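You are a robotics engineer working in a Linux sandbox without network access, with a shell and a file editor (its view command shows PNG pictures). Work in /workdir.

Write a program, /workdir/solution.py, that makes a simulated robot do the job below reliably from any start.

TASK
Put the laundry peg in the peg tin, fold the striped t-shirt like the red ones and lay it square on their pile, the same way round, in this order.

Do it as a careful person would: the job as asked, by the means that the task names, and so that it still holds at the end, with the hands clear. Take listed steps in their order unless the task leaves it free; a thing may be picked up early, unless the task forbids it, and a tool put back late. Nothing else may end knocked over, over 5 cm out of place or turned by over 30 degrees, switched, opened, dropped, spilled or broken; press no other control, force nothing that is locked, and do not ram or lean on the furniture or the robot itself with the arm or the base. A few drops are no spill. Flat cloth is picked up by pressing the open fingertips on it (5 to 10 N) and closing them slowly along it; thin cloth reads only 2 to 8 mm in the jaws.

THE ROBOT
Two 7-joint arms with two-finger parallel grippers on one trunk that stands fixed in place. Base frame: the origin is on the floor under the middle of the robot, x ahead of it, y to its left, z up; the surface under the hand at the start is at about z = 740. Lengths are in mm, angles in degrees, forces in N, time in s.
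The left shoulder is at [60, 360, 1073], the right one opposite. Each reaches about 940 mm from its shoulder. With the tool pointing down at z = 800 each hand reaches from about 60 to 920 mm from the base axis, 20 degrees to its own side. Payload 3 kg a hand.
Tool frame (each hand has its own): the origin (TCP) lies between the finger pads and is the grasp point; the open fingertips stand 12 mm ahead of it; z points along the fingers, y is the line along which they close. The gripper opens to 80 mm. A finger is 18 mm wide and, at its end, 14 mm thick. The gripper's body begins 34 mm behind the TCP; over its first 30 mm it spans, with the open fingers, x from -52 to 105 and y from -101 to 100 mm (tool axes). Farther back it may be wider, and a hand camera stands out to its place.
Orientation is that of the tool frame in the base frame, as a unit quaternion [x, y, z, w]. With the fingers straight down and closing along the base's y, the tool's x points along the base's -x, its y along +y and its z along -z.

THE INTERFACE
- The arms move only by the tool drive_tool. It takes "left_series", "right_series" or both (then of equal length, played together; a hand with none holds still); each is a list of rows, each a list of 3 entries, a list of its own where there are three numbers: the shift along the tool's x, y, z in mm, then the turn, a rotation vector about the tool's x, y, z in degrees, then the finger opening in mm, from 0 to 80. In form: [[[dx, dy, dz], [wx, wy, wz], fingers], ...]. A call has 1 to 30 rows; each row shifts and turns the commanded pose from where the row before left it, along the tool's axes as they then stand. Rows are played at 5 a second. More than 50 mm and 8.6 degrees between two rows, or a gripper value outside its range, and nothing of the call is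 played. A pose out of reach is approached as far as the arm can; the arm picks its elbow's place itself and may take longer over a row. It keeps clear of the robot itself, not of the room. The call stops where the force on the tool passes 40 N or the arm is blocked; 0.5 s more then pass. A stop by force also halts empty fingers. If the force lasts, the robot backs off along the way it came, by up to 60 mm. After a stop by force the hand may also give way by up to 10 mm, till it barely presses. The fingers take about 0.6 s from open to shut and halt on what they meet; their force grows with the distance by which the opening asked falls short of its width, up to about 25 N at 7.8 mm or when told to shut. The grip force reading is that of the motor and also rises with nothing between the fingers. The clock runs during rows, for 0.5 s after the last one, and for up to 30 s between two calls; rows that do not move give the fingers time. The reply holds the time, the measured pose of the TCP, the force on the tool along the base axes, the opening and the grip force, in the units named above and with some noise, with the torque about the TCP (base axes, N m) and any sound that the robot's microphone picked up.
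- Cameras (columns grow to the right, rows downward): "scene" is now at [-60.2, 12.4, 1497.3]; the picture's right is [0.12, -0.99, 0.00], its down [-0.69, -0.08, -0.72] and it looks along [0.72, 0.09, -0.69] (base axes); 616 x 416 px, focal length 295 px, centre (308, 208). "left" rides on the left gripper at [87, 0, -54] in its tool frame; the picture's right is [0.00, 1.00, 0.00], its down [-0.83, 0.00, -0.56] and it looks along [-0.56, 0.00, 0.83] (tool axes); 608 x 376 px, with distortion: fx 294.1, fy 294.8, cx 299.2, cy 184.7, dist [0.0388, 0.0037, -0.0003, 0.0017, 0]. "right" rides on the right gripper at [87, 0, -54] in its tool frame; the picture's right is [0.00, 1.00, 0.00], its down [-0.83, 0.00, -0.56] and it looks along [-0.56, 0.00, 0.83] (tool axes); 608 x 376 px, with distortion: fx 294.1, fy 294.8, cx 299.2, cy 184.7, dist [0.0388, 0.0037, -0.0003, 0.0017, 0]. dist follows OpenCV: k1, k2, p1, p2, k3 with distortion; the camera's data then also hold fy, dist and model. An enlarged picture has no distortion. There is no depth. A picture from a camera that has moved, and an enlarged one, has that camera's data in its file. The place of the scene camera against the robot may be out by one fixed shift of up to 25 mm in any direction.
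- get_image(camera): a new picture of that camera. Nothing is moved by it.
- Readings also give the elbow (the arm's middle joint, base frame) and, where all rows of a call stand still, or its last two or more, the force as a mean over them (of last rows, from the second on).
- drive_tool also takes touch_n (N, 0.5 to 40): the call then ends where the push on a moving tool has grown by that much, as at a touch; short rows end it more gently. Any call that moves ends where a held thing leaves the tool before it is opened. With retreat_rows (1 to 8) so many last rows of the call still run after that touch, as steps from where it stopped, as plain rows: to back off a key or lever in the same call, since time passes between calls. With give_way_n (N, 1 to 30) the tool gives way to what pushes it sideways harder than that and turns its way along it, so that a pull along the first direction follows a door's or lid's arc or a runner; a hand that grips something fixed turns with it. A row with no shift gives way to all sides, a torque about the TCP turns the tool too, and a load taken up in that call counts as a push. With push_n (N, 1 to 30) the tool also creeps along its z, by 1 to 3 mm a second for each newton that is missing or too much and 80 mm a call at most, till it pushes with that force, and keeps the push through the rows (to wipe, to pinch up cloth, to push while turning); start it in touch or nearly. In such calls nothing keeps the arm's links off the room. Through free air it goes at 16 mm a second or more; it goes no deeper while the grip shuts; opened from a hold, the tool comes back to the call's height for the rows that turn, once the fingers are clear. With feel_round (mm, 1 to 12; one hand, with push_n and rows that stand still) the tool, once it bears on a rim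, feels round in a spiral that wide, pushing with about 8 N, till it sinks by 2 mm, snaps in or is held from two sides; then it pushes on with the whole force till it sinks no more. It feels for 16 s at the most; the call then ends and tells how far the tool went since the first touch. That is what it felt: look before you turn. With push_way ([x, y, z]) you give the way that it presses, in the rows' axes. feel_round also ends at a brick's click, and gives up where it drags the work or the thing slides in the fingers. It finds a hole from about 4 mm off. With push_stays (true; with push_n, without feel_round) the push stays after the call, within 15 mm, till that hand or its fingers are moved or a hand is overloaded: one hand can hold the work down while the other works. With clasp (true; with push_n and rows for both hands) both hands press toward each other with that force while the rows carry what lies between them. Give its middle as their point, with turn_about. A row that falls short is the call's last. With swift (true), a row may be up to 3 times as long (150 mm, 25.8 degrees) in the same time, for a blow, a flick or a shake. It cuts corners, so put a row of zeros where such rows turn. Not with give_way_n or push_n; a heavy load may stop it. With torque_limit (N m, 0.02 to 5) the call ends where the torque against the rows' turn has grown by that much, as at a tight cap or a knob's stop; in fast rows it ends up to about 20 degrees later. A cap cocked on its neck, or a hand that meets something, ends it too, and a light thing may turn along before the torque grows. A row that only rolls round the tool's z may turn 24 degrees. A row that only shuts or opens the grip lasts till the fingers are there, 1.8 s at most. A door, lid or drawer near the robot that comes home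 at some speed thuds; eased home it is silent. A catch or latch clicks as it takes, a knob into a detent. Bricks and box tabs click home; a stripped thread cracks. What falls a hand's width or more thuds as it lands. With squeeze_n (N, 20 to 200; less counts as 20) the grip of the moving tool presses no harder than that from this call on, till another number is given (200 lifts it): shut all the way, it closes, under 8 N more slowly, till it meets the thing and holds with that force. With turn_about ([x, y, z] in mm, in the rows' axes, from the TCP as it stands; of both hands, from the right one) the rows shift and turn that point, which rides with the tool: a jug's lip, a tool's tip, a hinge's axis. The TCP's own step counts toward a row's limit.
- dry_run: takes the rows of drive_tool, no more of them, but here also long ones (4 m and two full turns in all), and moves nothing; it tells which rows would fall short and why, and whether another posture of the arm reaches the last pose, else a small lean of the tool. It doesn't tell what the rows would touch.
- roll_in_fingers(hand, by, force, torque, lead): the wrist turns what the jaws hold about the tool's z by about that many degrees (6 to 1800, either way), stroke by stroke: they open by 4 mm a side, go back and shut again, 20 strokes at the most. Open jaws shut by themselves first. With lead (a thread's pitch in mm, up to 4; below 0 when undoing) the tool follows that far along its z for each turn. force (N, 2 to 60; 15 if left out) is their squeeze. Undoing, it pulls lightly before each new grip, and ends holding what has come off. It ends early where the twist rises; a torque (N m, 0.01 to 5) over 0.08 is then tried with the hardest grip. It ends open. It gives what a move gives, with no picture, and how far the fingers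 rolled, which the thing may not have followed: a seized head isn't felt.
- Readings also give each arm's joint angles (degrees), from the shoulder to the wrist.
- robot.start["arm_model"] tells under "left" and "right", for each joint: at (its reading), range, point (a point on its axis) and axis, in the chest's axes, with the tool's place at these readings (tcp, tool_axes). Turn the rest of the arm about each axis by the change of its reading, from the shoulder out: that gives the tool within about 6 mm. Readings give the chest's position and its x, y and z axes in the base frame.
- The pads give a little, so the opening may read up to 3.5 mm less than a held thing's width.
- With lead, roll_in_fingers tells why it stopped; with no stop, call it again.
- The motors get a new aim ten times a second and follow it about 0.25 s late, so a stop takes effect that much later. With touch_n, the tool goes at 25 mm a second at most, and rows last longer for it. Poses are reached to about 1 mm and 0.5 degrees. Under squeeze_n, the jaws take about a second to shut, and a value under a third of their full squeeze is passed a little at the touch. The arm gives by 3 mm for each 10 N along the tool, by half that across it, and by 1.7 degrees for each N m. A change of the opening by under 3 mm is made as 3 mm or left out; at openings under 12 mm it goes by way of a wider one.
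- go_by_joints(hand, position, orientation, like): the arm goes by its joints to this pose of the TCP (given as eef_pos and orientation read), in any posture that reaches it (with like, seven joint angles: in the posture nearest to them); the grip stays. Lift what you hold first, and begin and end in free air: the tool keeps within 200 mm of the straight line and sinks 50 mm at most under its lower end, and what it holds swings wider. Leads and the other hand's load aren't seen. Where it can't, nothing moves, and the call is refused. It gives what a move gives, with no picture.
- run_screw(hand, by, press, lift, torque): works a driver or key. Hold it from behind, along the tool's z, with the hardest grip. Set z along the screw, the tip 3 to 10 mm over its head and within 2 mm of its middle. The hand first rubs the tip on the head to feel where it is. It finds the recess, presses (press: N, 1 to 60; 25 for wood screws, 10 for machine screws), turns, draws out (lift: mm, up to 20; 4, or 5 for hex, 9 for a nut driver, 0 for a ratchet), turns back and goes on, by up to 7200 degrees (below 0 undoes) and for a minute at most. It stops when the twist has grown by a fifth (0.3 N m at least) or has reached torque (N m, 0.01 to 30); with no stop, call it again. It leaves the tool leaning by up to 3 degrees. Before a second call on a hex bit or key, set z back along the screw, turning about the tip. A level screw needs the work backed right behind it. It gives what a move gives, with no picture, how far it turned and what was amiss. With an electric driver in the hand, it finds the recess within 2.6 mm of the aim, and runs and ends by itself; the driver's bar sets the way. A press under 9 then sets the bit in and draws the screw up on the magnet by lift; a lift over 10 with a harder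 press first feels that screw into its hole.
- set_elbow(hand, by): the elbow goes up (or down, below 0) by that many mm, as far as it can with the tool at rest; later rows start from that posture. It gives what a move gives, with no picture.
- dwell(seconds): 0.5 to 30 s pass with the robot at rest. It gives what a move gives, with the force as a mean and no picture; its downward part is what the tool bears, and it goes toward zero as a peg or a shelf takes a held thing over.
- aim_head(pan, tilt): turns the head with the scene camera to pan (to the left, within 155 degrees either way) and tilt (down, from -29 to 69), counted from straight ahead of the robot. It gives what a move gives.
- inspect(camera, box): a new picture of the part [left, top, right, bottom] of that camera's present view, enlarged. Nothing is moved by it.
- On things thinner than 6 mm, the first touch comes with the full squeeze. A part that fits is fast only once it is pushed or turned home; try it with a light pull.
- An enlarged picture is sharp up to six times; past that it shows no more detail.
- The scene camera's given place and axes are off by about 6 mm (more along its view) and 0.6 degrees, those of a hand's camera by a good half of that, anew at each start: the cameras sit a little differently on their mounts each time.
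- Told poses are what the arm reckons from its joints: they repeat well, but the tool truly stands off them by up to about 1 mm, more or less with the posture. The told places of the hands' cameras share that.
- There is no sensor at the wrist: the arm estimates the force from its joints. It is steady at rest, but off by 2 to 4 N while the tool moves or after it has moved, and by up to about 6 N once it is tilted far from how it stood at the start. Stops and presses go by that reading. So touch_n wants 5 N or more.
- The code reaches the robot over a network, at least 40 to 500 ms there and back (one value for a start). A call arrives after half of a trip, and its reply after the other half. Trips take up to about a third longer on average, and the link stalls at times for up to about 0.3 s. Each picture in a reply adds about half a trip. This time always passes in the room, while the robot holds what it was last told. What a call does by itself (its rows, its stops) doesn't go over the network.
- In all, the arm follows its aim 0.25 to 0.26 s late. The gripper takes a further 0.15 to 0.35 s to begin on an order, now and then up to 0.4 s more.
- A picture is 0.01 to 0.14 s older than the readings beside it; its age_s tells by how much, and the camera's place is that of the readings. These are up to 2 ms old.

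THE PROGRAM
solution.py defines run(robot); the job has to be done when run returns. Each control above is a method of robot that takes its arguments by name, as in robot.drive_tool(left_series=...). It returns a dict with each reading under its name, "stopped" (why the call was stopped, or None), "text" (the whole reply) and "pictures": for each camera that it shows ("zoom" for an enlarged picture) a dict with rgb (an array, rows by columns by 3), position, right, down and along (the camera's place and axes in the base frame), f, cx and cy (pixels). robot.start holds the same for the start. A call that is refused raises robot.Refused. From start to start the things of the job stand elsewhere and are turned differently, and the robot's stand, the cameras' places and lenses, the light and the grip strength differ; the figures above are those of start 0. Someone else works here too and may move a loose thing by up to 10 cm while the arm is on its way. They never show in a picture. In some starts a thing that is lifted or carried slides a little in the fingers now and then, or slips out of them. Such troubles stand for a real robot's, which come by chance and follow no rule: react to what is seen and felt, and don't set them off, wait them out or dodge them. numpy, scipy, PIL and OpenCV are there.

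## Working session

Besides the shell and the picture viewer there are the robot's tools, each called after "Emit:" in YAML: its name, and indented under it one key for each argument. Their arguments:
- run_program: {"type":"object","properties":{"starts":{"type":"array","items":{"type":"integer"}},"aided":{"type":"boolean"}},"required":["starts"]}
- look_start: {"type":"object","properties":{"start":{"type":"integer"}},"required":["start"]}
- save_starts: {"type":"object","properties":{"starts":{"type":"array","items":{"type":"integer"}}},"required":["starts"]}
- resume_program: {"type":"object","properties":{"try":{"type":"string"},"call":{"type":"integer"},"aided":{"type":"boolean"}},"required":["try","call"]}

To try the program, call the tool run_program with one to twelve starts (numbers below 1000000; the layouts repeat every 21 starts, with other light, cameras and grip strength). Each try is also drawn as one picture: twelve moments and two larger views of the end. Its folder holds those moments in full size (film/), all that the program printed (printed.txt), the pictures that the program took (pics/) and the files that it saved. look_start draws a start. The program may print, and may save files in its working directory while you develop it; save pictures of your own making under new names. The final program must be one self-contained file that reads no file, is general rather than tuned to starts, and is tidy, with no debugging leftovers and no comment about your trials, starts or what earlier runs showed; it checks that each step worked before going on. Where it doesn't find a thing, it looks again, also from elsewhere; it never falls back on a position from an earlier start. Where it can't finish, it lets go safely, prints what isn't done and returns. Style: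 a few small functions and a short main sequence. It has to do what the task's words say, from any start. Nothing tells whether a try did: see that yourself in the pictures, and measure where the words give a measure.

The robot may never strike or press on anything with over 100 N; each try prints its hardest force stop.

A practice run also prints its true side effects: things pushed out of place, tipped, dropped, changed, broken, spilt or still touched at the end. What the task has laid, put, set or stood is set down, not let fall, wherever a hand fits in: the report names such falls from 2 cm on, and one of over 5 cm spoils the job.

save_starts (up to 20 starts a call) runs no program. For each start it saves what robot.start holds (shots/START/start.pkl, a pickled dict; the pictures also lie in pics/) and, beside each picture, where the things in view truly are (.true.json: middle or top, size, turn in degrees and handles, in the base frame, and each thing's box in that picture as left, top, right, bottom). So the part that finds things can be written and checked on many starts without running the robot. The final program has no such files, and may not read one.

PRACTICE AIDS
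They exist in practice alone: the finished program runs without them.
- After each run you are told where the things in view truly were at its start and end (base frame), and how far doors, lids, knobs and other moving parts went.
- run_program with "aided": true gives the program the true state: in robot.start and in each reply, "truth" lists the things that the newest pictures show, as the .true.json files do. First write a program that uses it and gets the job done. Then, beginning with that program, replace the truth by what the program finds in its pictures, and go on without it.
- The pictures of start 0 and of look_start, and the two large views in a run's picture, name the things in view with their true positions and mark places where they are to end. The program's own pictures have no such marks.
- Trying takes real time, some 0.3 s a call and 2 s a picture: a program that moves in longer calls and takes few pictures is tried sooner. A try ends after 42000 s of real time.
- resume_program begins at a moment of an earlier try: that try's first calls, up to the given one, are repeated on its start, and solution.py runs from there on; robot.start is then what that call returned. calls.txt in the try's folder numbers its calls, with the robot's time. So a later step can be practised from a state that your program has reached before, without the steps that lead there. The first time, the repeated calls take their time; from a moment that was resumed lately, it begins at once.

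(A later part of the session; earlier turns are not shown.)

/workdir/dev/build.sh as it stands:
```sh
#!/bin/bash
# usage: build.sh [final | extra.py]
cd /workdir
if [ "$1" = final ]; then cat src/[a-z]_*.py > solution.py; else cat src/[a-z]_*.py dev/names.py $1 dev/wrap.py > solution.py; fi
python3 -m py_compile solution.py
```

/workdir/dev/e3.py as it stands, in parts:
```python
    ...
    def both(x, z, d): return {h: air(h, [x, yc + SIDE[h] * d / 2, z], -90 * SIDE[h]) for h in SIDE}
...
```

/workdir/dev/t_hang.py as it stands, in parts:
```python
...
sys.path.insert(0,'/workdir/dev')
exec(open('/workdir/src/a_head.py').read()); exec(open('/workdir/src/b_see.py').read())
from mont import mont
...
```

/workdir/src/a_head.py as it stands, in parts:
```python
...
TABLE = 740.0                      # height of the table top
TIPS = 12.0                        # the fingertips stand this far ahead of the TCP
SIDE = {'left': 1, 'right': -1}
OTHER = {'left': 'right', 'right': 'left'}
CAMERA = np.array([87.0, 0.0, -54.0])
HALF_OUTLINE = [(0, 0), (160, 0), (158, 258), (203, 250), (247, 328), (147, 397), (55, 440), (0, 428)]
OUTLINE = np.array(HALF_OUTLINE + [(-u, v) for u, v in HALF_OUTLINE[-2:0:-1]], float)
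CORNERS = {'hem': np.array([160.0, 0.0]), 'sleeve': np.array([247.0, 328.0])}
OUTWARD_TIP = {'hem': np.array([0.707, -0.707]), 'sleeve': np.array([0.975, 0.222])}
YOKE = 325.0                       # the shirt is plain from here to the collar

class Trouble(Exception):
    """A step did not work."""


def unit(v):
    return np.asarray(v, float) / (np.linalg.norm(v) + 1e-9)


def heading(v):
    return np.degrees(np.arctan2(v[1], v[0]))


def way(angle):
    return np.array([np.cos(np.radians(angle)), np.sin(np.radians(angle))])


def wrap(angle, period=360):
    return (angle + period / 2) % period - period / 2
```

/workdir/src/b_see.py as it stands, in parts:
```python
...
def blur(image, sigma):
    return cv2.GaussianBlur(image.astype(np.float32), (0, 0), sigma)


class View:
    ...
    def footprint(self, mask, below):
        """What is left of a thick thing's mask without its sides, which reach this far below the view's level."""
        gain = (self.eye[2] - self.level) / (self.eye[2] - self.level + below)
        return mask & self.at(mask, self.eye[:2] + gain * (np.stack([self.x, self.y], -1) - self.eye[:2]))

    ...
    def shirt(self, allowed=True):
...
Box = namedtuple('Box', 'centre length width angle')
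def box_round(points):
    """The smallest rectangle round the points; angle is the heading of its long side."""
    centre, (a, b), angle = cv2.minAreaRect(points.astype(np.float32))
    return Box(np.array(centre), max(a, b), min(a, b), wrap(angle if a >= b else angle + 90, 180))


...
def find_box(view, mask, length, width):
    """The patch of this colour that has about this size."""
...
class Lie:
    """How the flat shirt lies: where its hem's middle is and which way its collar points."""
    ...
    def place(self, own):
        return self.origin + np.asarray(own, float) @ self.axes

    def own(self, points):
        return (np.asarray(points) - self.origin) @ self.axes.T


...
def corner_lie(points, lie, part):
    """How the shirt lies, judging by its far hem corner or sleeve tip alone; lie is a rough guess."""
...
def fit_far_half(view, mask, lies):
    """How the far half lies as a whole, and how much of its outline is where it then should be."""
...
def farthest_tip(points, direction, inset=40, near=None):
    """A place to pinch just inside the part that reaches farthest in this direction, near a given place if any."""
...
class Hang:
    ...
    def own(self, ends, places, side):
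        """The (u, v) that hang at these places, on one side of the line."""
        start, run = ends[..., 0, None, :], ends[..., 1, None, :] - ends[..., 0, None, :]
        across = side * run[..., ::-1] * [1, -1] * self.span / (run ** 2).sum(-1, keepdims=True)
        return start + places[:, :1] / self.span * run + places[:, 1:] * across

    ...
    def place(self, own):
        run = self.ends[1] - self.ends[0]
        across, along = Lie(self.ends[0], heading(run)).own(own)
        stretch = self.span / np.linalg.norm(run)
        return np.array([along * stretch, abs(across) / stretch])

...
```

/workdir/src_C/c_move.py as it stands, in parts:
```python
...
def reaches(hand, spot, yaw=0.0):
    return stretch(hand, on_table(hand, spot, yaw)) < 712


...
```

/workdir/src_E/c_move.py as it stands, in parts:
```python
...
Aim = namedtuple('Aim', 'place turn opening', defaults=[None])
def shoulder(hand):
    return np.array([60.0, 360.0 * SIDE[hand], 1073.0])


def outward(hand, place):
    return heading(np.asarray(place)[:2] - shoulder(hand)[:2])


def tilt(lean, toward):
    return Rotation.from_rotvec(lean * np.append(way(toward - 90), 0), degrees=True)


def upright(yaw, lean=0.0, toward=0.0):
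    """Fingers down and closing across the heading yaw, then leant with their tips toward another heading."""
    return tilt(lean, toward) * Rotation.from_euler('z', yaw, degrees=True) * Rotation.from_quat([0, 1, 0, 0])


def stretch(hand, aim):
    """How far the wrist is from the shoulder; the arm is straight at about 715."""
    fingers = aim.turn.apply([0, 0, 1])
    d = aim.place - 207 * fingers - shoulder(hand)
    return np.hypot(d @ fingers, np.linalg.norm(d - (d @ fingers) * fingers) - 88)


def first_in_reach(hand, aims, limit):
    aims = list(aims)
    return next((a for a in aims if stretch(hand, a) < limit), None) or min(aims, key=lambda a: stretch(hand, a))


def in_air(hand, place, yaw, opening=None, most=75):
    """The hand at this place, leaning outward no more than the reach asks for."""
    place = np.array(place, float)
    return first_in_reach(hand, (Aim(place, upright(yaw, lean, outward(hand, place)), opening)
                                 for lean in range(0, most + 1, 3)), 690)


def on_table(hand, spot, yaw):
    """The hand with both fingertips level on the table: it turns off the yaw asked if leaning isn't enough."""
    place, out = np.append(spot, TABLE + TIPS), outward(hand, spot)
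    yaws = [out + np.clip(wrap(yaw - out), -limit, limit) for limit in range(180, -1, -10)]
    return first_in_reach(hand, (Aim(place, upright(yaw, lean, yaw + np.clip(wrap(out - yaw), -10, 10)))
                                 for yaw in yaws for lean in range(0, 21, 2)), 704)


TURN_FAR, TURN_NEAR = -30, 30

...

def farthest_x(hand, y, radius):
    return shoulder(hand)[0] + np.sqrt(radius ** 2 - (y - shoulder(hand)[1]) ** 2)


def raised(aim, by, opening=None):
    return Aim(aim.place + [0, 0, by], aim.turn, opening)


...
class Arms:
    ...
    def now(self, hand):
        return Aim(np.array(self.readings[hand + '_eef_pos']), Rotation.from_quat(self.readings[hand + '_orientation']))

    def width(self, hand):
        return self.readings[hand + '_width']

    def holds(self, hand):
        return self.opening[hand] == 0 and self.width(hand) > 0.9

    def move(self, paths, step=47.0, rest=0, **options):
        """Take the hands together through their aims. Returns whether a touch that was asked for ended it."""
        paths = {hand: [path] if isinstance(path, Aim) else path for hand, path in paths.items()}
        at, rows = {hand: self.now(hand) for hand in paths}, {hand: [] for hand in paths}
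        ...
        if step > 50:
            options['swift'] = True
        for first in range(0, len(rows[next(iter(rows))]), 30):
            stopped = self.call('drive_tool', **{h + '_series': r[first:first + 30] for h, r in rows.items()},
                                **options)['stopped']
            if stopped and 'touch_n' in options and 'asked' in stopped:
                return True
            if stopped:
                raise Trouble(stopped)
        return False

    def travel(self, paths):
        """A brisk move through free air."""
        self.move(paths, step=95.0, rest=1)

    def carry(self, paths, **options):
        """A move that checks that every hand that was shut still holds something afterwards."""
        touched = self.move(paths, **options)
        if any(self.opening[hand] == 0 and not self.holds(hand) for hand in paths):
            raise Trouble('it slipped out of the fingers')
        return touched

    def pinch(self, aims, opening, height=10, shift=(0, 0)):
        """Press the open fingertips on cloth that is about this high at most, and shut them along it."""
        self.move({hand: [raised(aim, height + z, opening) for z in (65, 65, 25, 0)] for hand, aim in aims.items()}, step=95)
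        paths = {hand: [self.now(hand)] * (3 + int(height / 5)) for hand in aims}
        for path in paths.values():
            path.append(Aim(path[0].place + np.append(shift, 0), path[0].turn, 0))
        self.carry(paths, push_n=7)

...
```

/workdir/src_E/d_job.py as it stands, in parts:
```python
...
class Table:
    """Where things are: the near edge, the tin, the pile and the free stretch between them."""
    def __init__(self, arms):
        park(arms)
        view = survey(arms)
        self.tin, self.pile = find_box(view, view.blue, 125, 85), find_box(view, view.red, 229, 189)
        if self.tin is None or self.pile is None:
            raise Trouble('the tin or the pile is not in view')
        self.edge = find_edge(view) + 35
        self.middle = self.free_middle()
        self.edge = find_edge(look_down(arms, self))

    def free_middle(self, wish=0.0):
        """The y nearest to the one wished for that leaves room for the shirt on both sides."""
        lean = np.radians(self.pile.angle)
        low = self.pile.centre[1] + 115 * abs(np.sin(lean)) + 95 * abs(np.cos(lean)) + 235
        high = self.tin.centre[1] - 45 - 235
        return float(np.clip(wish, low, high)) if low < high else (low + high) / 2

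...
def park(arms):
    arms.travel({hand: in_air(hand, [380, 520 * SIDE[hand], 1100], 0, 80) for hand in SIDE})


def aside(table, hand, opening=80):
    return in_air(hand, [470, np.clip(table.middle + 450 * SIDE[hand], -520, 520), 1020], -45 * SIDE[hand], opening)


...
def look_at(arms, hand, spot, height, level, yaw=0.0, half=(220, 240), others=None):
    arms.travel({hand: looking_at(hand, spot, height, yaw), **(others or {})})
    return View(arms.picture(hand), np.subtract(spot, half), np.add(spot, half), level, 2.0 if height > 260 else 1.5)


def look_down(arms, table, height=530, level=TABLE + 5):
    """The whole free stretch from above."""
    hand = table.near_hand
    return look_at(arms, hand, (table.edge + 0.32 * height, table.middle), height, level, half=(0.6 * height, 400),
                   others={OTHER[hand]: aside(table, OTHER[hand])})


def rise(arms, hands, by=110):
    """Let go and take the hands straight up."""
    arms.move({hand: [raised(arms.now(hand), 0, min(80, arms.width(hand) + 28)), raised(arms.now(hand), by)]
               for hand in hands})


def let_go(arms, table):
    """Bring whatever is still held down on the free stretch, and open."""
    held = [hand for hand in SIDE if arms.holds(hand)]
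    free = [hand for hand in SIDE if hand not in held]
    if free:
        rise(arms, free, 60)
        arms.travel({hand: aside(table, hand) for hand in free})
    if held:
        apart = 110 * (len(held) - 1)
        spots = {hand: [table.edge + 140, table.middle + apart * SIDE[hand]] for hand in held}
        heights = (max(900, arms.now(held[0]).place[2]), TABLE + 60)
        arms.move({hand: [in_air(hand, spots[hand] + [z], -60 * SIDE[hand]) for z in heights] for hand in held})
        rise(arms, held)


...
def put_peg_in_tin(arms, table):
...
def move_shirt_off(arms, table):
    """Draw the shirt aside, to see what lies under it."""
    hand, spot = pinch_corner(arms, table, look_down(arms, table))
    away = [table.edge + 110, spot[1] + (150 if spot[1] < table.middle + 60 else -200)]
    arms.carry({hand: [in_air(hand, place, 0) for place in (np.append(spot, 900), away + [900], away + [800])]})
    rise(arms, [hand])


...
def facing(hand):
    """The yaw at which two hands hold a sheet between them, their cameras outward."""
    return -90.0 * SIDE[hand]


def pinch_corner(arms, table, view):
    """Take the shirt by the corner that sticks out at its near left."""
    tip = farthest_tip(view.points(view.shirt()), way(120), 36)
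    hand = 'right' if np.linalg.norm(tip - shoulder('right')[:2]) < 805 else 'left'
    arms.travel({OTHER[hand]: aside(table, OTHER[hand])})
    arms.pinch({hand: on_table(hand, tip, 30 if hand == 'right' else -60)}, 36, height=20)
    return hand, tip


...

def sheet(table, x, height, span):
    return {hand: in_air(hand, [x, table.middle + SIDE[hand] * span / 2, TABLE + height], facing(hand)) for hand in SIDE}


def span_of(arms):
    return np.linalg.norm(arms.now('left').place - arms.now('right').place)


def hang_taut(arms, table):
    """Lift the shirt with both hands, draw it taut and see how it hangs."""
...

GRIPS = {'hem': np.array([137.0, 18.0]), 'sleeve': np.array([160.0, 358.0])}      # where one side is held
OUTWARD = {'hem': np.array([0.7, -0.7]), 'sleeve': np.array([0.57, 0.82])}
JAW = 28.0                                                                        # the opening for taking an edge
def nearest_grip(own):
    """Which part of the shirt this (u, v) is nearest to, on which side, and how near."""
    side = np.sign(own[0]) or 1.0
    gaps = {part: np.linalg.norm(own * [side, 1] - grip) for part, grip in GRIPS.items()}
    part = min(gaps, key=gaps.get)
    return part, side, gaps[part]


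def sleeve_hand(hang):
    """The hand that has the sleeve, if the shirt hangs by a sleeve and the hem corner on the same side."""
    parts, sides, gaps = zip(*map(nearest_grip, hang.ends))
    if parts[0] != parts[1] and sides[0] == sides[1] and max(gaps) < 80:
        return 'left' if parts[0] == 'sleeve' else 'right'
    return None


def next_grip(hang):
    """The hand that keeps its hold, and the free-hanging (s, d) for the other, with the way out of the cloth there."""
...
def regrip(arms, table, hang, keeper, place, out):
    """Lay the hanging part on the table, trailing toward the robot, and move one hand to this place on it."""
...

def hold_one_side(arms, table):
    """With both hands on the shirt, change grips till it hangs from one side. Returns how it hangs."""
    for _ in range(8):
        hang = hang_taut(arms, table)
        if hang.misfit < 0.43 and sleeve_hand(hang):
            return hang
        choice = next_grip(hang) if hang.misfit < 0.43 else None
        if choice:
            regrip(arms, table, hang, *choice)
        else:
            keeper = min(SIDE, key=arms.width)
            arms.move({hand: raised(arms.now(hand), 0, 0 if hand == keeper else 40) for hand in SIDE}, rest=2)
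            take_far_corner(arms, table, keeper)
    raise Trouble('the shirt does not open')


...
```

```bash
cd /workdir && python3 - <<'E'
import re
h=open('src/a_head.py').read()
a=h.index('HALF_OUTLINE = '); b=h.index('\n\nclass Trouble')
h=h[:a]+'''HALF_OUTLINE = [(0, 0), (160, 0), (158, 252), (203, 246), (247, 325), (147, 385), (45, 424), (0, 412)]
OUTLINE = np.array(HALF_OUTLINE + [(-u, v) for u, v in HALF_OUTLINE[-2:0:-1]], float)
LENGTH, YOKE = 424.0, 320.0        # the shirt is plain from the yoke to the collar
CORNERS = {'hem': np.array([160.0, 0.0]), 'sleeve': np.array([247.0, 325.0])}
POINTING = {'hem': np.array([0.707, -0.707]), 'sleeve': np.array([0.975, 0.222])}
FOLDED = (229.0, 189.0)            # length and width of a folded shirt
PILE_TOP = TABLE + 42
'''+h[b:]
h=h.replace('''    """A step did not work."""
''','''    """A step did not work."""


class Slip(Trouble):
    """A hand that should hold something is empty."""
''')
open('src/a_head.py','w').write(h)
s=open('src/b_see.py').read().replace('OUTWARD_TIP','POINTING')
open('src/b_see.py','w').write(s)

c=open('src/c_move.py').read()
a=c.index('TURN_FAR, TURN_NEAR'); b=c.index('def farthest_x')
c=c[:a]+'''def side_by_side(far, places):
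    """Both hands close together, leaning away from each other; the far one has its camera toward the other."""
    near = OTHER[far]
    axis = heading(places[far] - places[near])
    duck = np.clip((places[near][2] - 830) / 5, 0, DUCK)        # the near wrist has to pass under the far arm
    leans = {far: [(apart, 0) for apart in range(-20, 0, 2)] + [(0, lean) for lean in range(0, 76, 2)],
             near: [(20, lean) for lean in np.arange(duck, 76, 2)]}
    return {hand: first_in_reach(hand, (Aim(places[hand], tilt(lean, outward(hand, places[hand])) * upright(yaw, apart, yaw))
                                        for apart, lean in leans[hand]), 702)
            for hand, yaw in ((far, axis), (near, axis + 30 * SIDE[far]))}


DUCK = 30


'''+c[b:]
c=c.replace('''    def holds(self, hand):
        return self.opening[hand] == 0 and self.width(hand) > 0.9
''','''    def holds(self, hand):
        return self.opening[hand] == 0 and self.width(hand) > 0.9

    def holding(self):
        return [hand for hand in SIDE if self.holds(hand)]
''')
c=c.replace('''                raise Trouble(stopped)
''','''                raise (Slip if 'held thing left' in stopped else Trouble)(stopped)
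''')
c=c.replace("raise Trouble('it slipped out of the fingers')","raise Slip('it slipped out of the fingers')")
open('src/c_move.py','w').write(c)

d=open('src/d_job.py').read()
a=d.index('def pinch_corner('); b=d.index('def sheet(')
d=d[:a]+'''def pinch_corner(arms, table):
    """Take the shirt by the corner that sticks out at its near left."""
    view = look_down(arms, table)
    tip = farthest_tip(view.points(view.shirt()), way(120), 36)
    hand = 'right' if np.linalg.norm(tip - shoulder('right')[:2]) < 805 else 'left'
    arms.travel({OTHER[hand]: aside(table, OTHER[hand])})
    arms.pinch({hand: on_table(hand, tip, 30 if hand == 'right' else -60)}, 36, height=20)
    return hand, tip


def take_far_corner(arms, table, keeper):
    """Let the shirt hang from one hand, draw it out on the table, and pinch the trailing corner with the other."""
    hand, side, x = OTHER[keeper], SIDE[keeper], table.edge + 135
    places = [np.append(arms.now(keeper).place[:2], max(arms.now(keeper).place[2], TABLE + 145)),
              [x, table.middle - 60 * side, 1300]]
    arms.carry({keeper: [in_air(keeper, place, facing(keeper)) for place in places], hand: aside(table, hand)}, step=70)
    places = [[x, table.middle - 150 * side, 1270], [x, table.middle + 270 * side, 885]]
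    arms.carry({keeper: [in_air(keeper, place, facing(keeper)) for place in places]})
    view = look_at(arms, hand, (x, table.middle - 50 * side), 340, TABLE + 5, facing(hand), half=(200, 290))
    tip = farthest_tip(view.points(view.shirt()), [0, -side], 30)
    arms.pinch({hand: on_table(hand, tip, facing(hand))}, 32)


'''+d[b:]
d=d.replace("pinch_corner(arms, table, look_down(arms, table))\n    away","pinch_corner(arms, table)\n    away")
d=d.replace("'sleeve': np.array([160.0, 358.0])}","'sleeve': np.array([177.0, 343.0])}")
d=d.replace("    held = [hand for hand in SIDE if arms.holds(hand)]\n","    held = arms.holding()\n")
d=d.replace("abs(np.cos(lean)) + 235","abs(np.cos(lean)) + 225").replace("- 45 - 235","- 45 - 228")
d=d.replace("self.tin, self.pile = find_box(view, view.blue, 125, 85), find_box(view, view.red, 229, 189)","self.tin, self.pile = find_box(view, view.blue, 125, 85), find_box(view, view.red, *FOLDED)")
a=d.index('def hold_one_side(')
d=d[:a]+'''def change_grip(arms, table, hang):
    """Move one hand to a better place on the shirt, or just let it go if none is in sight."""
    choice = next_grip(hang) if hang.misfit < MISFIT else None
    if choice:
        regrip(arms, table, hang, *choice)
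    else:
        keeper = min(SIDE, key=lambda hand: nearest_grip(hang.grips[hand])[2] if hang.misfit < MISFIT else arms.width(hand))
        arms.move({OTHER[keeper]: raised(arms.now(OTHER[keeper]), 0, 40)}, rest=2)


MISFIT = 0.43                      # a picture that is explained worse than this isn't trusted


def hold_one_side(arms, table):
    """Take the shirt up and change grips till it hangs by one side. Returns how it hangs and the number of changes."""
    for changes in range(22):
        held = arms.holding()
        try:
            if not held:
                pinch_corner(arms, table)
            elif len(held) == 1:
                take_far_corner(arms, table, held[0])
            else:
                hang = hang_taut(arms, table)
                if hang.misfit < MISFIT and sleeve_hand(hang):
                    return hang, changes
                change_grip(arms, table, hang)
        except Slip:
            free_empty_hands(arms)
    raise Trouble('the shirt does not open')


def free_empty_hands(arms):
    empty = [hand for hand in SIDE if not arms.holds(hand)]
    if empty:
        rise(arms, empty, 70)


# ---------------------------------------------------------------- folding

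HALF_WIDTH = FOLDED[1] / 2


def fold_over(arms, creases, reaches, height, pose):
    """Carry the held edge over the crease and let go. For each hand: a point of the crease, and the way on from it."""
    def aims(ahead, up, beyond=0, lift=0, opening=None):
        places = {hand: np.append(creases[hand] + ahead * reach + beyond * unit(reach),
                                  TABLE + TIPS + height + up * np.linalg.norm(reach) + lift) for hand, reach in reaches.items()}
        return {hand: aim._replace(opening=opening) for hand, aim in pose(places, up == 0).items()}
    short = -0.8 * height
    gap = 17 + max(map(arms.width, SIDE))
    arms.carry(in_turn(aims(-0.6, 0.52), aims(0, 0.8), aims(0.55, 0.55), aims(1, 0, short, 4)), step=35)
    arms.move(in_turn(*[aims(1, 0, short, 0, gap)] * 3, aims(1, 0, short + 26), aims(1, 0, short + 34, 100)), step=35)


def in_turn(*aims):
    return {hand: [both[hand] for both in aims] for hand in aims[0]}


def fold_side(arms, lie, grips, side, edges):
    """Fold the held side over, so that the crease lies at these u by the hem and by the collar."""
    inward, turn = -side * lie.axes[0], wrap(lie.angle - 90, 180)
    edges = {hand: np.interp(v, [0, LENGTH], edges) for hand, (_, v) in grips.items()}

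    def pose(places, down):
        return {hand: Aim(place, upright(facing(hand) + turn, -14, heading(inward))) if down
                else in_air(hand, place, facing(hand) + turn, most=20) for hand, place in places.items()}
    fold_over(arms, {hand: lie.place([side * edges[hand], v]) for hand, (_, v) in grips.items()},
              {hand: (u - edges[hand]) * inward for hand, (u, _) in grips.items()}, 14, pose)


def lay_across(arms, table, hang, exact):
    """Lay the shirt down toward the robot and fold the side that is held back over it."""
    sleeve = sleeve_hand(hang)
    side, hem = SIDE[sleeve], OTHER[sleeve]
    u = {hand: GRIPS[part][0] if exact else np.clip(abs(hang.grips[hand][0]), GRIPS[part][0] - 20, CORNERS[part][0] - 20)
         for hand, part in ((hem, 'hem'), (sleeve, 'sleeve'))}
    run = np.sqrt((span_of(arms) - 14) ** 2 - (u[sleeve] - u[hem]) ** 2)
    grips = {hem: (u[hem], GRIPS['hem'][1]), sleeve: (u[sleeve], GRIPS['hem'][1] + run)}
    y = table.free_middle(30 * side - 20) - side * LENGTH / 2
    far = min(farthest_x(hand, y + side * v, 895) for hand, (_, v) in grips.items())
    x = min(table.edge + HALF_WIDTH + 16, far - 240,
            farthest_x(sleeve, y + side * GRIPS['sleeve'][1], 828) - GRIPS['sleeve'][0] - JAW / 2)
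    lie, paths = Lie((x, y), 90 * side), {}
    for hand, (u, v) in grips.items():
        end = np.append(lie.place([-lie.far * (u - 6), v]), TABLE + TIPS + 20)
        top = np.array([min(far, x + 285), end[1], TABLE + TIPS + 262 + u])
        paths[hand] = [in_air(hand, place, facing(hand)) for place in (top, top, top, (top + end) / 2, end)]
    arms.carry(paths)
    fold_side(arms, lie, grips, -lie.far, (HALF_WIDTH, HALF_WIDTH))
    return lie


def pinch_far_side(arms, lies):
    """Take the far edge by the sleeve and by the hem. Returns each hand's (u, v)."""
    sleeve = 'left' if lies['sleeve'].axes[1, 1] > 0 else 'right'
    parts, aims, shifts = {sleeve: 'sleeve', OTHER[sleeve]: 'hem'}, {}, {}
    for hand, part in parts.items():
        lie, (u, v) = lies[part], GRIPS[part]
        aims[hand] = on_table(hand, lie.place([lie.far * (u + JAW / 2), v]), facing(hand) + wrap(lie.angle - 90, 180))
        shifts[hand] = -lie.far * JAW / 2 * lie.axes[0]
    arms.pinch(aims, JAW, shifts=shifts)
    return {hand: GRIPS[part] for hand, part in parts.items()}


def near_fold(view, mask, lie):
    """How far the folded near edge is from the centre line, by the hem and by the collar, and how crooked it is."""
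    u, v = (lie.own(view.points(mask)) * [-lie.far, 1]).T
    rows = np.arange(30, 380, 20)
    edge = [u[np.abs(v - row) < 10].max(initial=0) for row in rows]
    line = np.polyfit(rows, edge, 1)
    return np.polyval(line, [0, LENGTH]), np.abs(np.polyval(line, rows) - edge).max()


def fold_sides(arms, table):
    """Turn the shirt over till it lies flat on its front, and fold both sides in. Returns the collar's heading."""
    for _ in range(9):
        hang, changes = hold_one_side(arms, table)
        exact = changes == 0 and max(nearest_grip(own)[2] for own in hang.ends) < 50
        try:
            guess = lay_across(arms, table, hang, exact)
            view = look_down(arms, table)
            mask = view.shirt()
            lies = {part: corner_lie(view.points(mask), guess, part) for part in CORNERS}
            lie, flat = fit_far_half(view, mask, lies)
            if flat < 0.22:
                continue
            near, crooked = near_fold(view, mask, lie)
            grips = pinch_far_side(arms, lies)
            if exact and hang.front and flat > 0.7 and crooked < 16 and np.abs(near - HALF_WIDTH).max() < 26:
                fold_side(arms, lie, grips, lie.far, 2 * HALF_WIDTH - near + 0.4 * (near.mean() - HALF_WIDTH))
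                return lie.angle
        except Slip:
            free_empty_hands(arms)
    raise Trouble('the shirt does not lie flat')


def outline_of(view, mask, angle):
    """The rectangle round the partly folded shirt, whose length runs about this way."""
    points = view.points(mask)
    lie = Lie((0, 0), angle + wrap(box_round(points).angle - angle, 90))
    low, high = np.percentile(lie.own(points), [0.3, 99.7], axis=0)
    return Box(lie.place((low + high) / 2), *(high - low)[::-1], lie.angle)


def pinch_right_end(arms, box, far, inset, opening):
    """Take both corners of the folded shirt's right end, this far in. Returns where each hand then is."""
    lie = Lie(box.centre, 90 + wrap(box.angle - 90, 180))
    spots = {hand: lie.place([u, inset - box.length / 2]) for hand, u in ((far, APART / 2), (OTHER[far], -APART / 2))}
    shift = opening / 2 * lie.axes[1]
    aims = side_by_side(far, {hand: np.append(spot - shift, TABLE + TIPS) for hand, spot in spots.items()})
    arms.travel({hand: raised(aim._replace(place=aim.place + [0, 130 * SIDE[hand], 0]), 130) for hand, aim in aims.items()})
    arms.pinch(aims, opening, height=22, shifts=dict.fromkeys(SIDE, shift))
    return spots


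APART = 150.0                      # how near to each other the hands can work


def fold_in_half(arms, table, angle):
    """Fold the right half of the strip onto the left one. Returns whether the collar half is then on top."""
    view = look_down(arms, table, 480, TABLE + 8)
    strip = outline_of(view, view.shirt(), angle)
    if strip.length < 385 or abs(strip.width - FOLDED[1]) > 32:
        raise Trouble('the sides are not folded neatly')
    collar_on_top = way(angle)[1] < 0
    inset, opening = (44, 40) if collar_on_top else (25, 32)
    spots = pinch_right_end(arms, strip, 'right', inset, opening)
    flap = FOLDED[0] + 2 if collar_on_top else strip.length - FOLDED[0] - 2
    reach = (flap - inset) * way(90 + wrap(strip.angle - 90, 180))
    fold_over(arms, {hand: spot + reach for hand, spot in spots.items()}, dict.fromkeys(SIDE, reach), 22,
              lambda places, down: side_by_side('right', places))
    return collar_on_top


# ---------------------------------------------------------------- stacking

def look_at_pile(arms, table, pile, level):
    return look_at(arms, 'right', pile.centre, 400, level, half=(250, 270), others={'left': aside(table, 'left')})


def find_pile(arms, table, guess):
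    """The pile's top, with the heading of its collar end as the angle."""
    view = look_at_pile(arms, table, guess, TABLE + 34)
    box = find_box(view, view.footprint(view.red, 24), *FOLDED)
    if box is None:
        raise Trouble('the pile is not in view')
    u, v = Lie(box.centre, box.angle).own(np.stack([view.x, view.y], -1)).transpose(2, 0, 1)
    dark = np.maximum(0, blur(view.light, 7) - blur(view.light, 1))
    collar = [dark[(np.abs(u) < 40) & (np.abs(sign * v - 58) < 24)].mean()
              + 0.02 * np.mean(~view.red[(np.abs(u) < 30) & (np.abs(sign * v - box.length / 2 + 8) < 5)])
              for sign in (1, -1)]
    return box._replace(angle=wrap(box.angle + 180 * (collar[1] > collar[0])))


def slide_pile(arms, pile, to, top=PILE_TOP, force=16):
    """Press the open fingertips on the pile and draw it over the table."""
    hand, yaw = 'right', wrap(pile.angle, 180)
    start = on_table(hand, pile.centre, yaw)
    end = on_table(hand, to.centre, yaw + wrap(to.angle - pile.angle))
    arms.travel({hand: [raised(start, top - TABLE + z, 80) for z in (100, 30, 8)]})
    arms.move({hand: [arms.now(hand)] * 4}, push_n=force)
    arms.move({hand: raised(end, arms.now(hand).place[2] - end.place[2])}, step=20, push_n=force)
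    rise(arms, [hand])


def push_pile(arms, pile, side, distance, turn):
    """Push the pile along an arc with both fingertips; side is the heading of the push against the pile's."""
    def aim(share, back, up=0):
        centre = pile.centre + share * distance * way(pile.angle + side + share * turn / 2)
        toward = pile.angle + side + share * turn
        spot = centre - (FOLDED[side != 0] / 2 + 10 + back) * way(toward)
        return Aim(np.append(spot, TABLE + 25 + up), upright(toward, 20, toward), 80)
    arms.travel({'right': [aim(0, 30, 110), aim(0, 30, 20)]})
    arms.move({'right': [aim(0, 20)] + [aim(share, 0) for share in np.linspace(0, 1, 4)] + [aim(1, 25), aim(1, 30, 110)]}, step=20)
    return pile._replace(centre=pile.centre + distance * way(pile.angle + side + turn / 2), angle=pile.angle + turn)


def push_pile_to(arms, pile, to):
    """One push from its side and one from its near end, which share the turn."""
    turn, share = wrap(to.angle - pile.angle), 0.5
    for _ in range(6):
        ways = way(pile.angle + np.array([share * turn / 2 - 90, (1 + share) * turn / 2]))
        across, ahead = np.linalg.solve(ways, to.centre - pile.centre)
        share = abs(across) / (abs(across) + max(ahead, 0) + 1)
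    if abs(across) > 12:
        pile = push_pile(arms, pile, -90 * np.sign(across), abs(across), share * turn)
    if ahead > 12:
        push_pile(arms, pile, 0, ahead, (1 - share) * turn)


def carry_to_pile(arms, packet, pile, collar_on_top):
    """Lift the folded shirt by its crease, turn its collar half the pile's way and draw it down onto the pile."""
    far, inset = 'right' if collar_on_top else 'left', 26
    spots = pinch_right_end(arms, packet, far, inset, 36)
    start, axis = (spots['left'] + spots['right']) / 2, heading(spots[far] - spots[OTHER[far]])
    end, across = pile.centre + (inset - 6 - packet.length / 2) * way(pile.angle), pile.angle + 90 * SIDE[far]
    hang = packet.length - inset

    def aims(middle, axis, z, opening=None):
        places = {hand: np.append(middle + half * way(axis), z + TIPS)
                  for hand, half in ((far, APART / 2), (OTHER[far], -APART / 2))}
        return {hand: aim._replace(opening=opening) for hand, aim in side_by_side(far, places).items()}

    def over(run, up, opening=None):
        return aims(end + run * way(pile.angle), across, PILE_TOP + up, opening)
    top, turn = end + (hang + 25) * way(pile.angle), wrap(across - axis)
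    arms.carry(in_turn(aims(start + [0, 30], axis, TABLE + 100), aims(start + [0, 20], axis + 0.25 * turn, TABLE + 195),
                       aims(0.75 * start + 0.25 * top, axis + 0.55 * turn, PILE_TOP + hang + 25),
                       over(hang + 25, hang + 22)), step=30, rest=4)
    peek(arms, far)
    arms.carry(in_turn(over(hang - 8, hang - 25), over(hang / 2, hang / 2 - 12), over(35, 32), over(0, 14)), step=28)
    gap = 18 + max(map(arms.width, SIDE))
    arms.move(in_turn(*[over(0, 12, gap)] * 3, over(-26, 12), over(-36, 100)), step=35)


def peek(arms, hand):
    pass


def lay_on_pile(arms, table, collar_on_top):
    view = look_down(arms, table, 400, TABLE + 16)
    packet = outline_of(view, view.shirt(), 90)
    if abs(packet.length - FOLDED[0]) > 35 or abs(packet.width - FOLDED[1]) > 35:
        raise Trouble('the shirt is not folded neatly')
    home = find_pile(arms, table, table.pile)
    near = Box(np.array([min(table.edge + 122, 645), min(-240, packet.centre[1] - packet.length / 2 - 160)]), *FOLDED, 15)
    slide_pile(arms, home, near)
    pile = find_pile(arms, table, near)
    carry_to_pile(arms, packet, pile, collar_on_top)
    laid = find_laid(arms, table, pile)
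    return_pile(arms, pile, home)
    find_laid(arms, table, home)


def return_pile(arms, pile, home):
    push_pile_to(arms, pile, home)


def find_laid(arms, table, pile):
    view = look_at_pile(arms, table, pile, PILE_TOP + 14)
    return outline_of(view, view.footprint(view.shirt(), 12), pile.angle)


def fold_and_stack(arms, table):
    for _ in range(ATTEMPTS):
        try:
            return lay_on_pile(arms, table, fold_in_half(arms, table, fold_sides(arms, table)))
        except Trouble as trouble:
            print('shirt:', trouble)
            let_go(arms, table)
    raise Trouble('the shirt is not folded on the pile')


ATTEMPTS = 4


def run(robot):
    arms = Arms(robot)
    try:
        table = Table(arms)
        put_peg_in_tin(arms, table)
        table.middle = table.free_middle()
        fold_and_stack(arms, table)
    except Trouble as trouble:
        print('Not done:', trouble)
    park(arms)
'''
open('src/d_job.py','w').write(d)

c=open('src/c_move.py').read()
c=c.replace("def pinch(self, aims, opening, height=10, shift=(0, 0)):","def pinch(self, aims, opening, height=10, shifts=None):")
c=c.replace('''        for path in paths.values():
            path.append(Aim(path[0].place + np.append(shift, 0), path[0].turn, 0))
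''','''        for hand, path in paths.items():
            path.append(Aim(path[0].place + np.append(shifts[hand] if shifts else (0, 0), 0), path[0].turn, 0))
''')
open('src/c_move.py','w').write(c)
E
cat > dev/names.py <<'E'

TRACE_STEPS = '''put_peg_in_tin seek_peg pick_peg set_peg_down peg_in_tin bring_peg_to_tin move_shirt_off pinch_corner take_far_corner hang_taut regrip lay_across fold_side pinch_far_side fold_sides fold_in_half find_pile lay_on_pile let_go slide_pile push_pile carry_to_pile find_laid pinch_right_end'''
TRACE_VALUES = '''find_peg find_box find_edge fit_far_half outline_of next_grip sleeve_hand near_fold'''
E
dev/build.sh final; cat dev/t_hang.py
```

```text
import sys,glob,pickle,time,json
sys.path.insert(0,'/workdir/dev')
exec(open('/workdir/src/a_head.py').read()); exec(open('/workdir/src/b_see.py').read())
from mont import mont
ims=[];labs=[]
for name in ('diag','taut'):
  for f in sorted(glob.glob(f'/workdir/runs/006_*/{name}.pkl')):
    p,t,r=pickle.load(open(f,'rb')); L,R=np.array(r['left_eef_pos']),np.array(r['right_eef_pos'])
    try:
        v=View(p,(700,R[1]-110),(min(L[2],R[2])-15,L[1]+110),L[0],2.5,True); m=v.shirt()
    except Trouble as e: print(f,e); continue
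    st=v.stripes(m); mid=(L[1]+R[1])/2; half=(L[1]-R[1])/2
    P=v.points(m); low=P[P[:,0]<P[:,0].min()+50]
    plain=morph(m&(np.abs(st)<0.5),cv2.MORPH_OPEN,3)
    own=np.array(t['own_corners']); held=[int(np.argmin(np.linalg.norm(own-h,axis=1))) for h in (L,R)]
    z=st[m].mean()
    print(name,f.split('/')[3],held,'D',round(2*half),'across',np.round(z,2),'depth',round(L[2]-P[:,0].min()),round(L[2]-own[:,2].min()),'low',round((low[:,1].mean()-mid)/half,2),'plain',plain.sum(),plain.any() and round((v.y[plain].mean()-mid)/half,2))
    im=v.rgb[:,:,::-1].copy(); im[rim_of(v,m)]=(0,255,0); im[plain]=im[plain]//2+np.array([120,0,120],np.uint8)
    ims.append(im[::-1,::-1]);labs.append(f.split('/')[3][4:]+str(held))
mont(ims,'/workdir/pics/a.png',6,320,230,labs)
```

```bash
cd /workdir && cat > dev/e7.py <<'E'

import os
_N = int(os.getcwd().split('start')[-1].split('_')[0]) if 'start' in os.getcwd() else 0
LIMIT = 75
def err(arms, aims):
    e = max(np.linalg.norm(arms.now(h).place - a.place) for h, a in aims.items()); d = max(np.degrees((arms.now(h).turn.inv() * a.turn).magnitude()) for h, a in aims.items())
    return '.' if e < 3 and d < 1.5 else f'{e:.0f}/{d:.0f}'
def seq(arms, name, aims_list):
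    out = []
    park(arms)
    try:
        first = aims_list[0]
        arms.travel({h: raised(a._replace(place=a.place + [0, 130 * SIDE[h], 0]), 60, 40) for h, a in first.items()})
        for aims in aims_list:
            arms.move(aims, rest=1); out.append(err(arms, aims))
    except Trouble as t: out.append('STOP')
    print(name, ' '.join(out))
    try: arms.move({h: Aim(arms.now(h).place + [-30, 120 * SIDE[h], 30], arms.now(h).turn) for h in SIDE})
    except Trouble: pass
def hands_test(arms):
    global DUCK, LIMIT
    LIMIT = 1e9; DUCK = {5: 30, 6: 12}[_N]; Z = 835
    def at(far, c, a, z): return side_by_side(far, {far: np.append(np.array(c) + 75 * way(a), z), OTHER[far]: np.append(np.array(c) - 75 * way(a), z)})
    for y0 in (-125, 45):
        seq(arms, f'fold {y0}', [at('right', [624, y0 + y], 0, z) for y, z in ((-205, Z), (-115, 870), (0, 925), (100, 875), (170, Z), (200, 875))])
    for y0, far in ((-125, 'right'), (-125, 'left'), (-40, 'right'), (-40, 'left'), (45, 'right'), (45, 'left')):
        s = np.array([624., y0 + 20]); c = np.array([636, min(-240, y0 - 160)]); end = c - 95 * way(15); top = end + 225 * way(15); T = 15 + 90 * SIDE[far]
        seq(arms, f'carry {y0} {far}', [at(far, s, 0, Z), at(far, s + [0, 30], 0, 852), at(far, s + [0, 20], T / 4, 947), at(far, .75 * s + .25 * top, .55 * T, 1020), at(far, top, T, 1016),
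                                        at(far, end + 192 * way(15), T, 970), at(far, end + 100 * way(15), T, 885), at(far, end, T, 850), at(far, end - 36 * way(15), T, 894)])
def pile_test(arms):
    global LIMIT; LIMIT = 1e9
    table = Table(arms); table.middle = table.free_middle()
    home = find_pile(arms, table, table.pile); print('pile', np.round(np.hstack(home)))
    for k in range(3):
        pile = find_pile(arms, table, home)
        near = Box(np.array([636., -250 if _N == 3 else -295]), *FOLDED, 15)
        slide_pile(arms, pile, near, force=(16, 8, 24)[k]); pile = find_pile(arms, table, near); print('near', np.round(np.hstack(pile)))
        push_pile_to(arms, pile, home); print('back', np.round(np.hstack(find_pile(arms, table, home))))
def pinch_test(arms):
    table = Table(arms); table.middle = table.free_middle(); v = {0: 'B', 1: 'C', 2: 'D', 4: 'E', 7: 'F', 9: 'G', 10: 'H', 13: 'E'}[_N]; out = []
    view = look_down(arms, table); P = view.points(view.shirt()); hand = table.near_hand
    for d in (120, 180, -120, 80, -70, 150, -160):
        tip = farthest_tip(P, way(d), 32); aim = on_table(hand, tip, facing(hand)); t0 = _S['t']
        arms.move({hand: [raised(aim, 20 + z, 32) for z in (45, 45, 20, 0)]}, step=95)
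        n = arms.now(hand); rows = [n] * 7; shut = lambda o: raised(n, 0, o); t0 = _S['t']
        if v in 'BCD': arms.move({hand: rows + [shut(0)]}, push_n=7, squeeze_n={'B': 200, 'C': 40, 'D': 22}[v])
        if v == 'E': arms.move({hand: rows + [shut(12)]}, push_n=7); out.append(f"({arms.width(hand)})"); arms.move({hand: raised(arms.now(hand), 0, 0)})
        if v == 'F':
            arms.move({hand: rows + [shut(0)]}, push_n=7)
            if arms.readings[hand + '_grasp_force'] < 15: out.append('weak->'); arms.move({hand: raised(arms.now(hand), 0, 0)}, squeeze_n=40)
        if v == 'G': arms.move({hand: rows + [shut(o) for o in (26, 20, 14, 8, 0)]}, push_n=7)
        if v == 'H': arms.move({hand: rows + [shut(0)] * 4}, push_n=7)
        s = f"dt{_S['t'] - t0:.1f} w{arms.width(hand)} g{arms.readings[hand + '_grasp_force']:.0f}"
        try: arms.move({hand: Aim(arms.now(hand).place + np.append(15 * way(d), 45), n.turn)})
        except Trouble: s += ' left'
        out.append(s + f" > w{arms.width(hand)} g{arms.readings[hand + '_grasp_force']:.0f};"); print(v, *out); out = []
        arms.move({hand: raised(arms.now(hand), 0, 32)})
def dev_run(robot):
    arms = Arms(robot)
    (pile_test if _N in (3, 16) else hands_test if _N in (5, 6) else pinch_test)(arms)
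E
dev/build.sh dev/e7.py && for n in 0 1 4 7 9 10 3 5; do python3 dev/fake.py $n 2>&1 | tail -3; done
```

```text
B dt2.3 w3 g0 > w3 g0;
sim time 49.1
{'-': (823, 763)}
C dt2.3 w3 g0 > w3 g0;
sim time 48.3
{}
E (12.0) dt3.2 w3 g0 > w3 g0;
sim time 55.0
{'-': (705, 748)}
F weak-> dt3.2 w3 g0 > w3 g0;
sim time 55.6
{'-': (716, 748)}
G dt3.1 w3 g0 > w3 g0;
sim time 54.1
{}
H dt2.9 w3 g0 > w3 g0;
sim time 52.9
{'-': (733, 763)}
back [ 781. -380.  229.  189.   15.]
sim time 42.8
{}
carry 45 left . . . . . . . . .
sim time 148.6
{}
```

```bash
cd /workdir && python3 - <<'E'
s=open('dev/e7.py').read()
s=s.replace("P = view.points(view.shirt()); hand = table.near_hand\n","P = view.points(view.shirt()); hand = min(SIDE, key=lambda h: np.linalg.norm(P.mean(0) - shoulder(h)[:2]))\n    arms.travel({OTHER[hand]: aside(table, OTHER[hand])})\n")
s=s.replace("aim = on_table(hand, tip, facing(hand)); t0 = _S['t']\n","aim = on_table(hand, tip, facing(hand) / 2); t0 = _S['t']\n        if stretch(hand, aim) > 706: continue\n")
open('dev/e7.py','w').write(s)
E
dev/build.sh dev/e7.py && python3 dev/fake.py 0 | tail -3
```

```text
B dt2.3 w3 g0 > w3 g0;
sim time 44.4
{}
```

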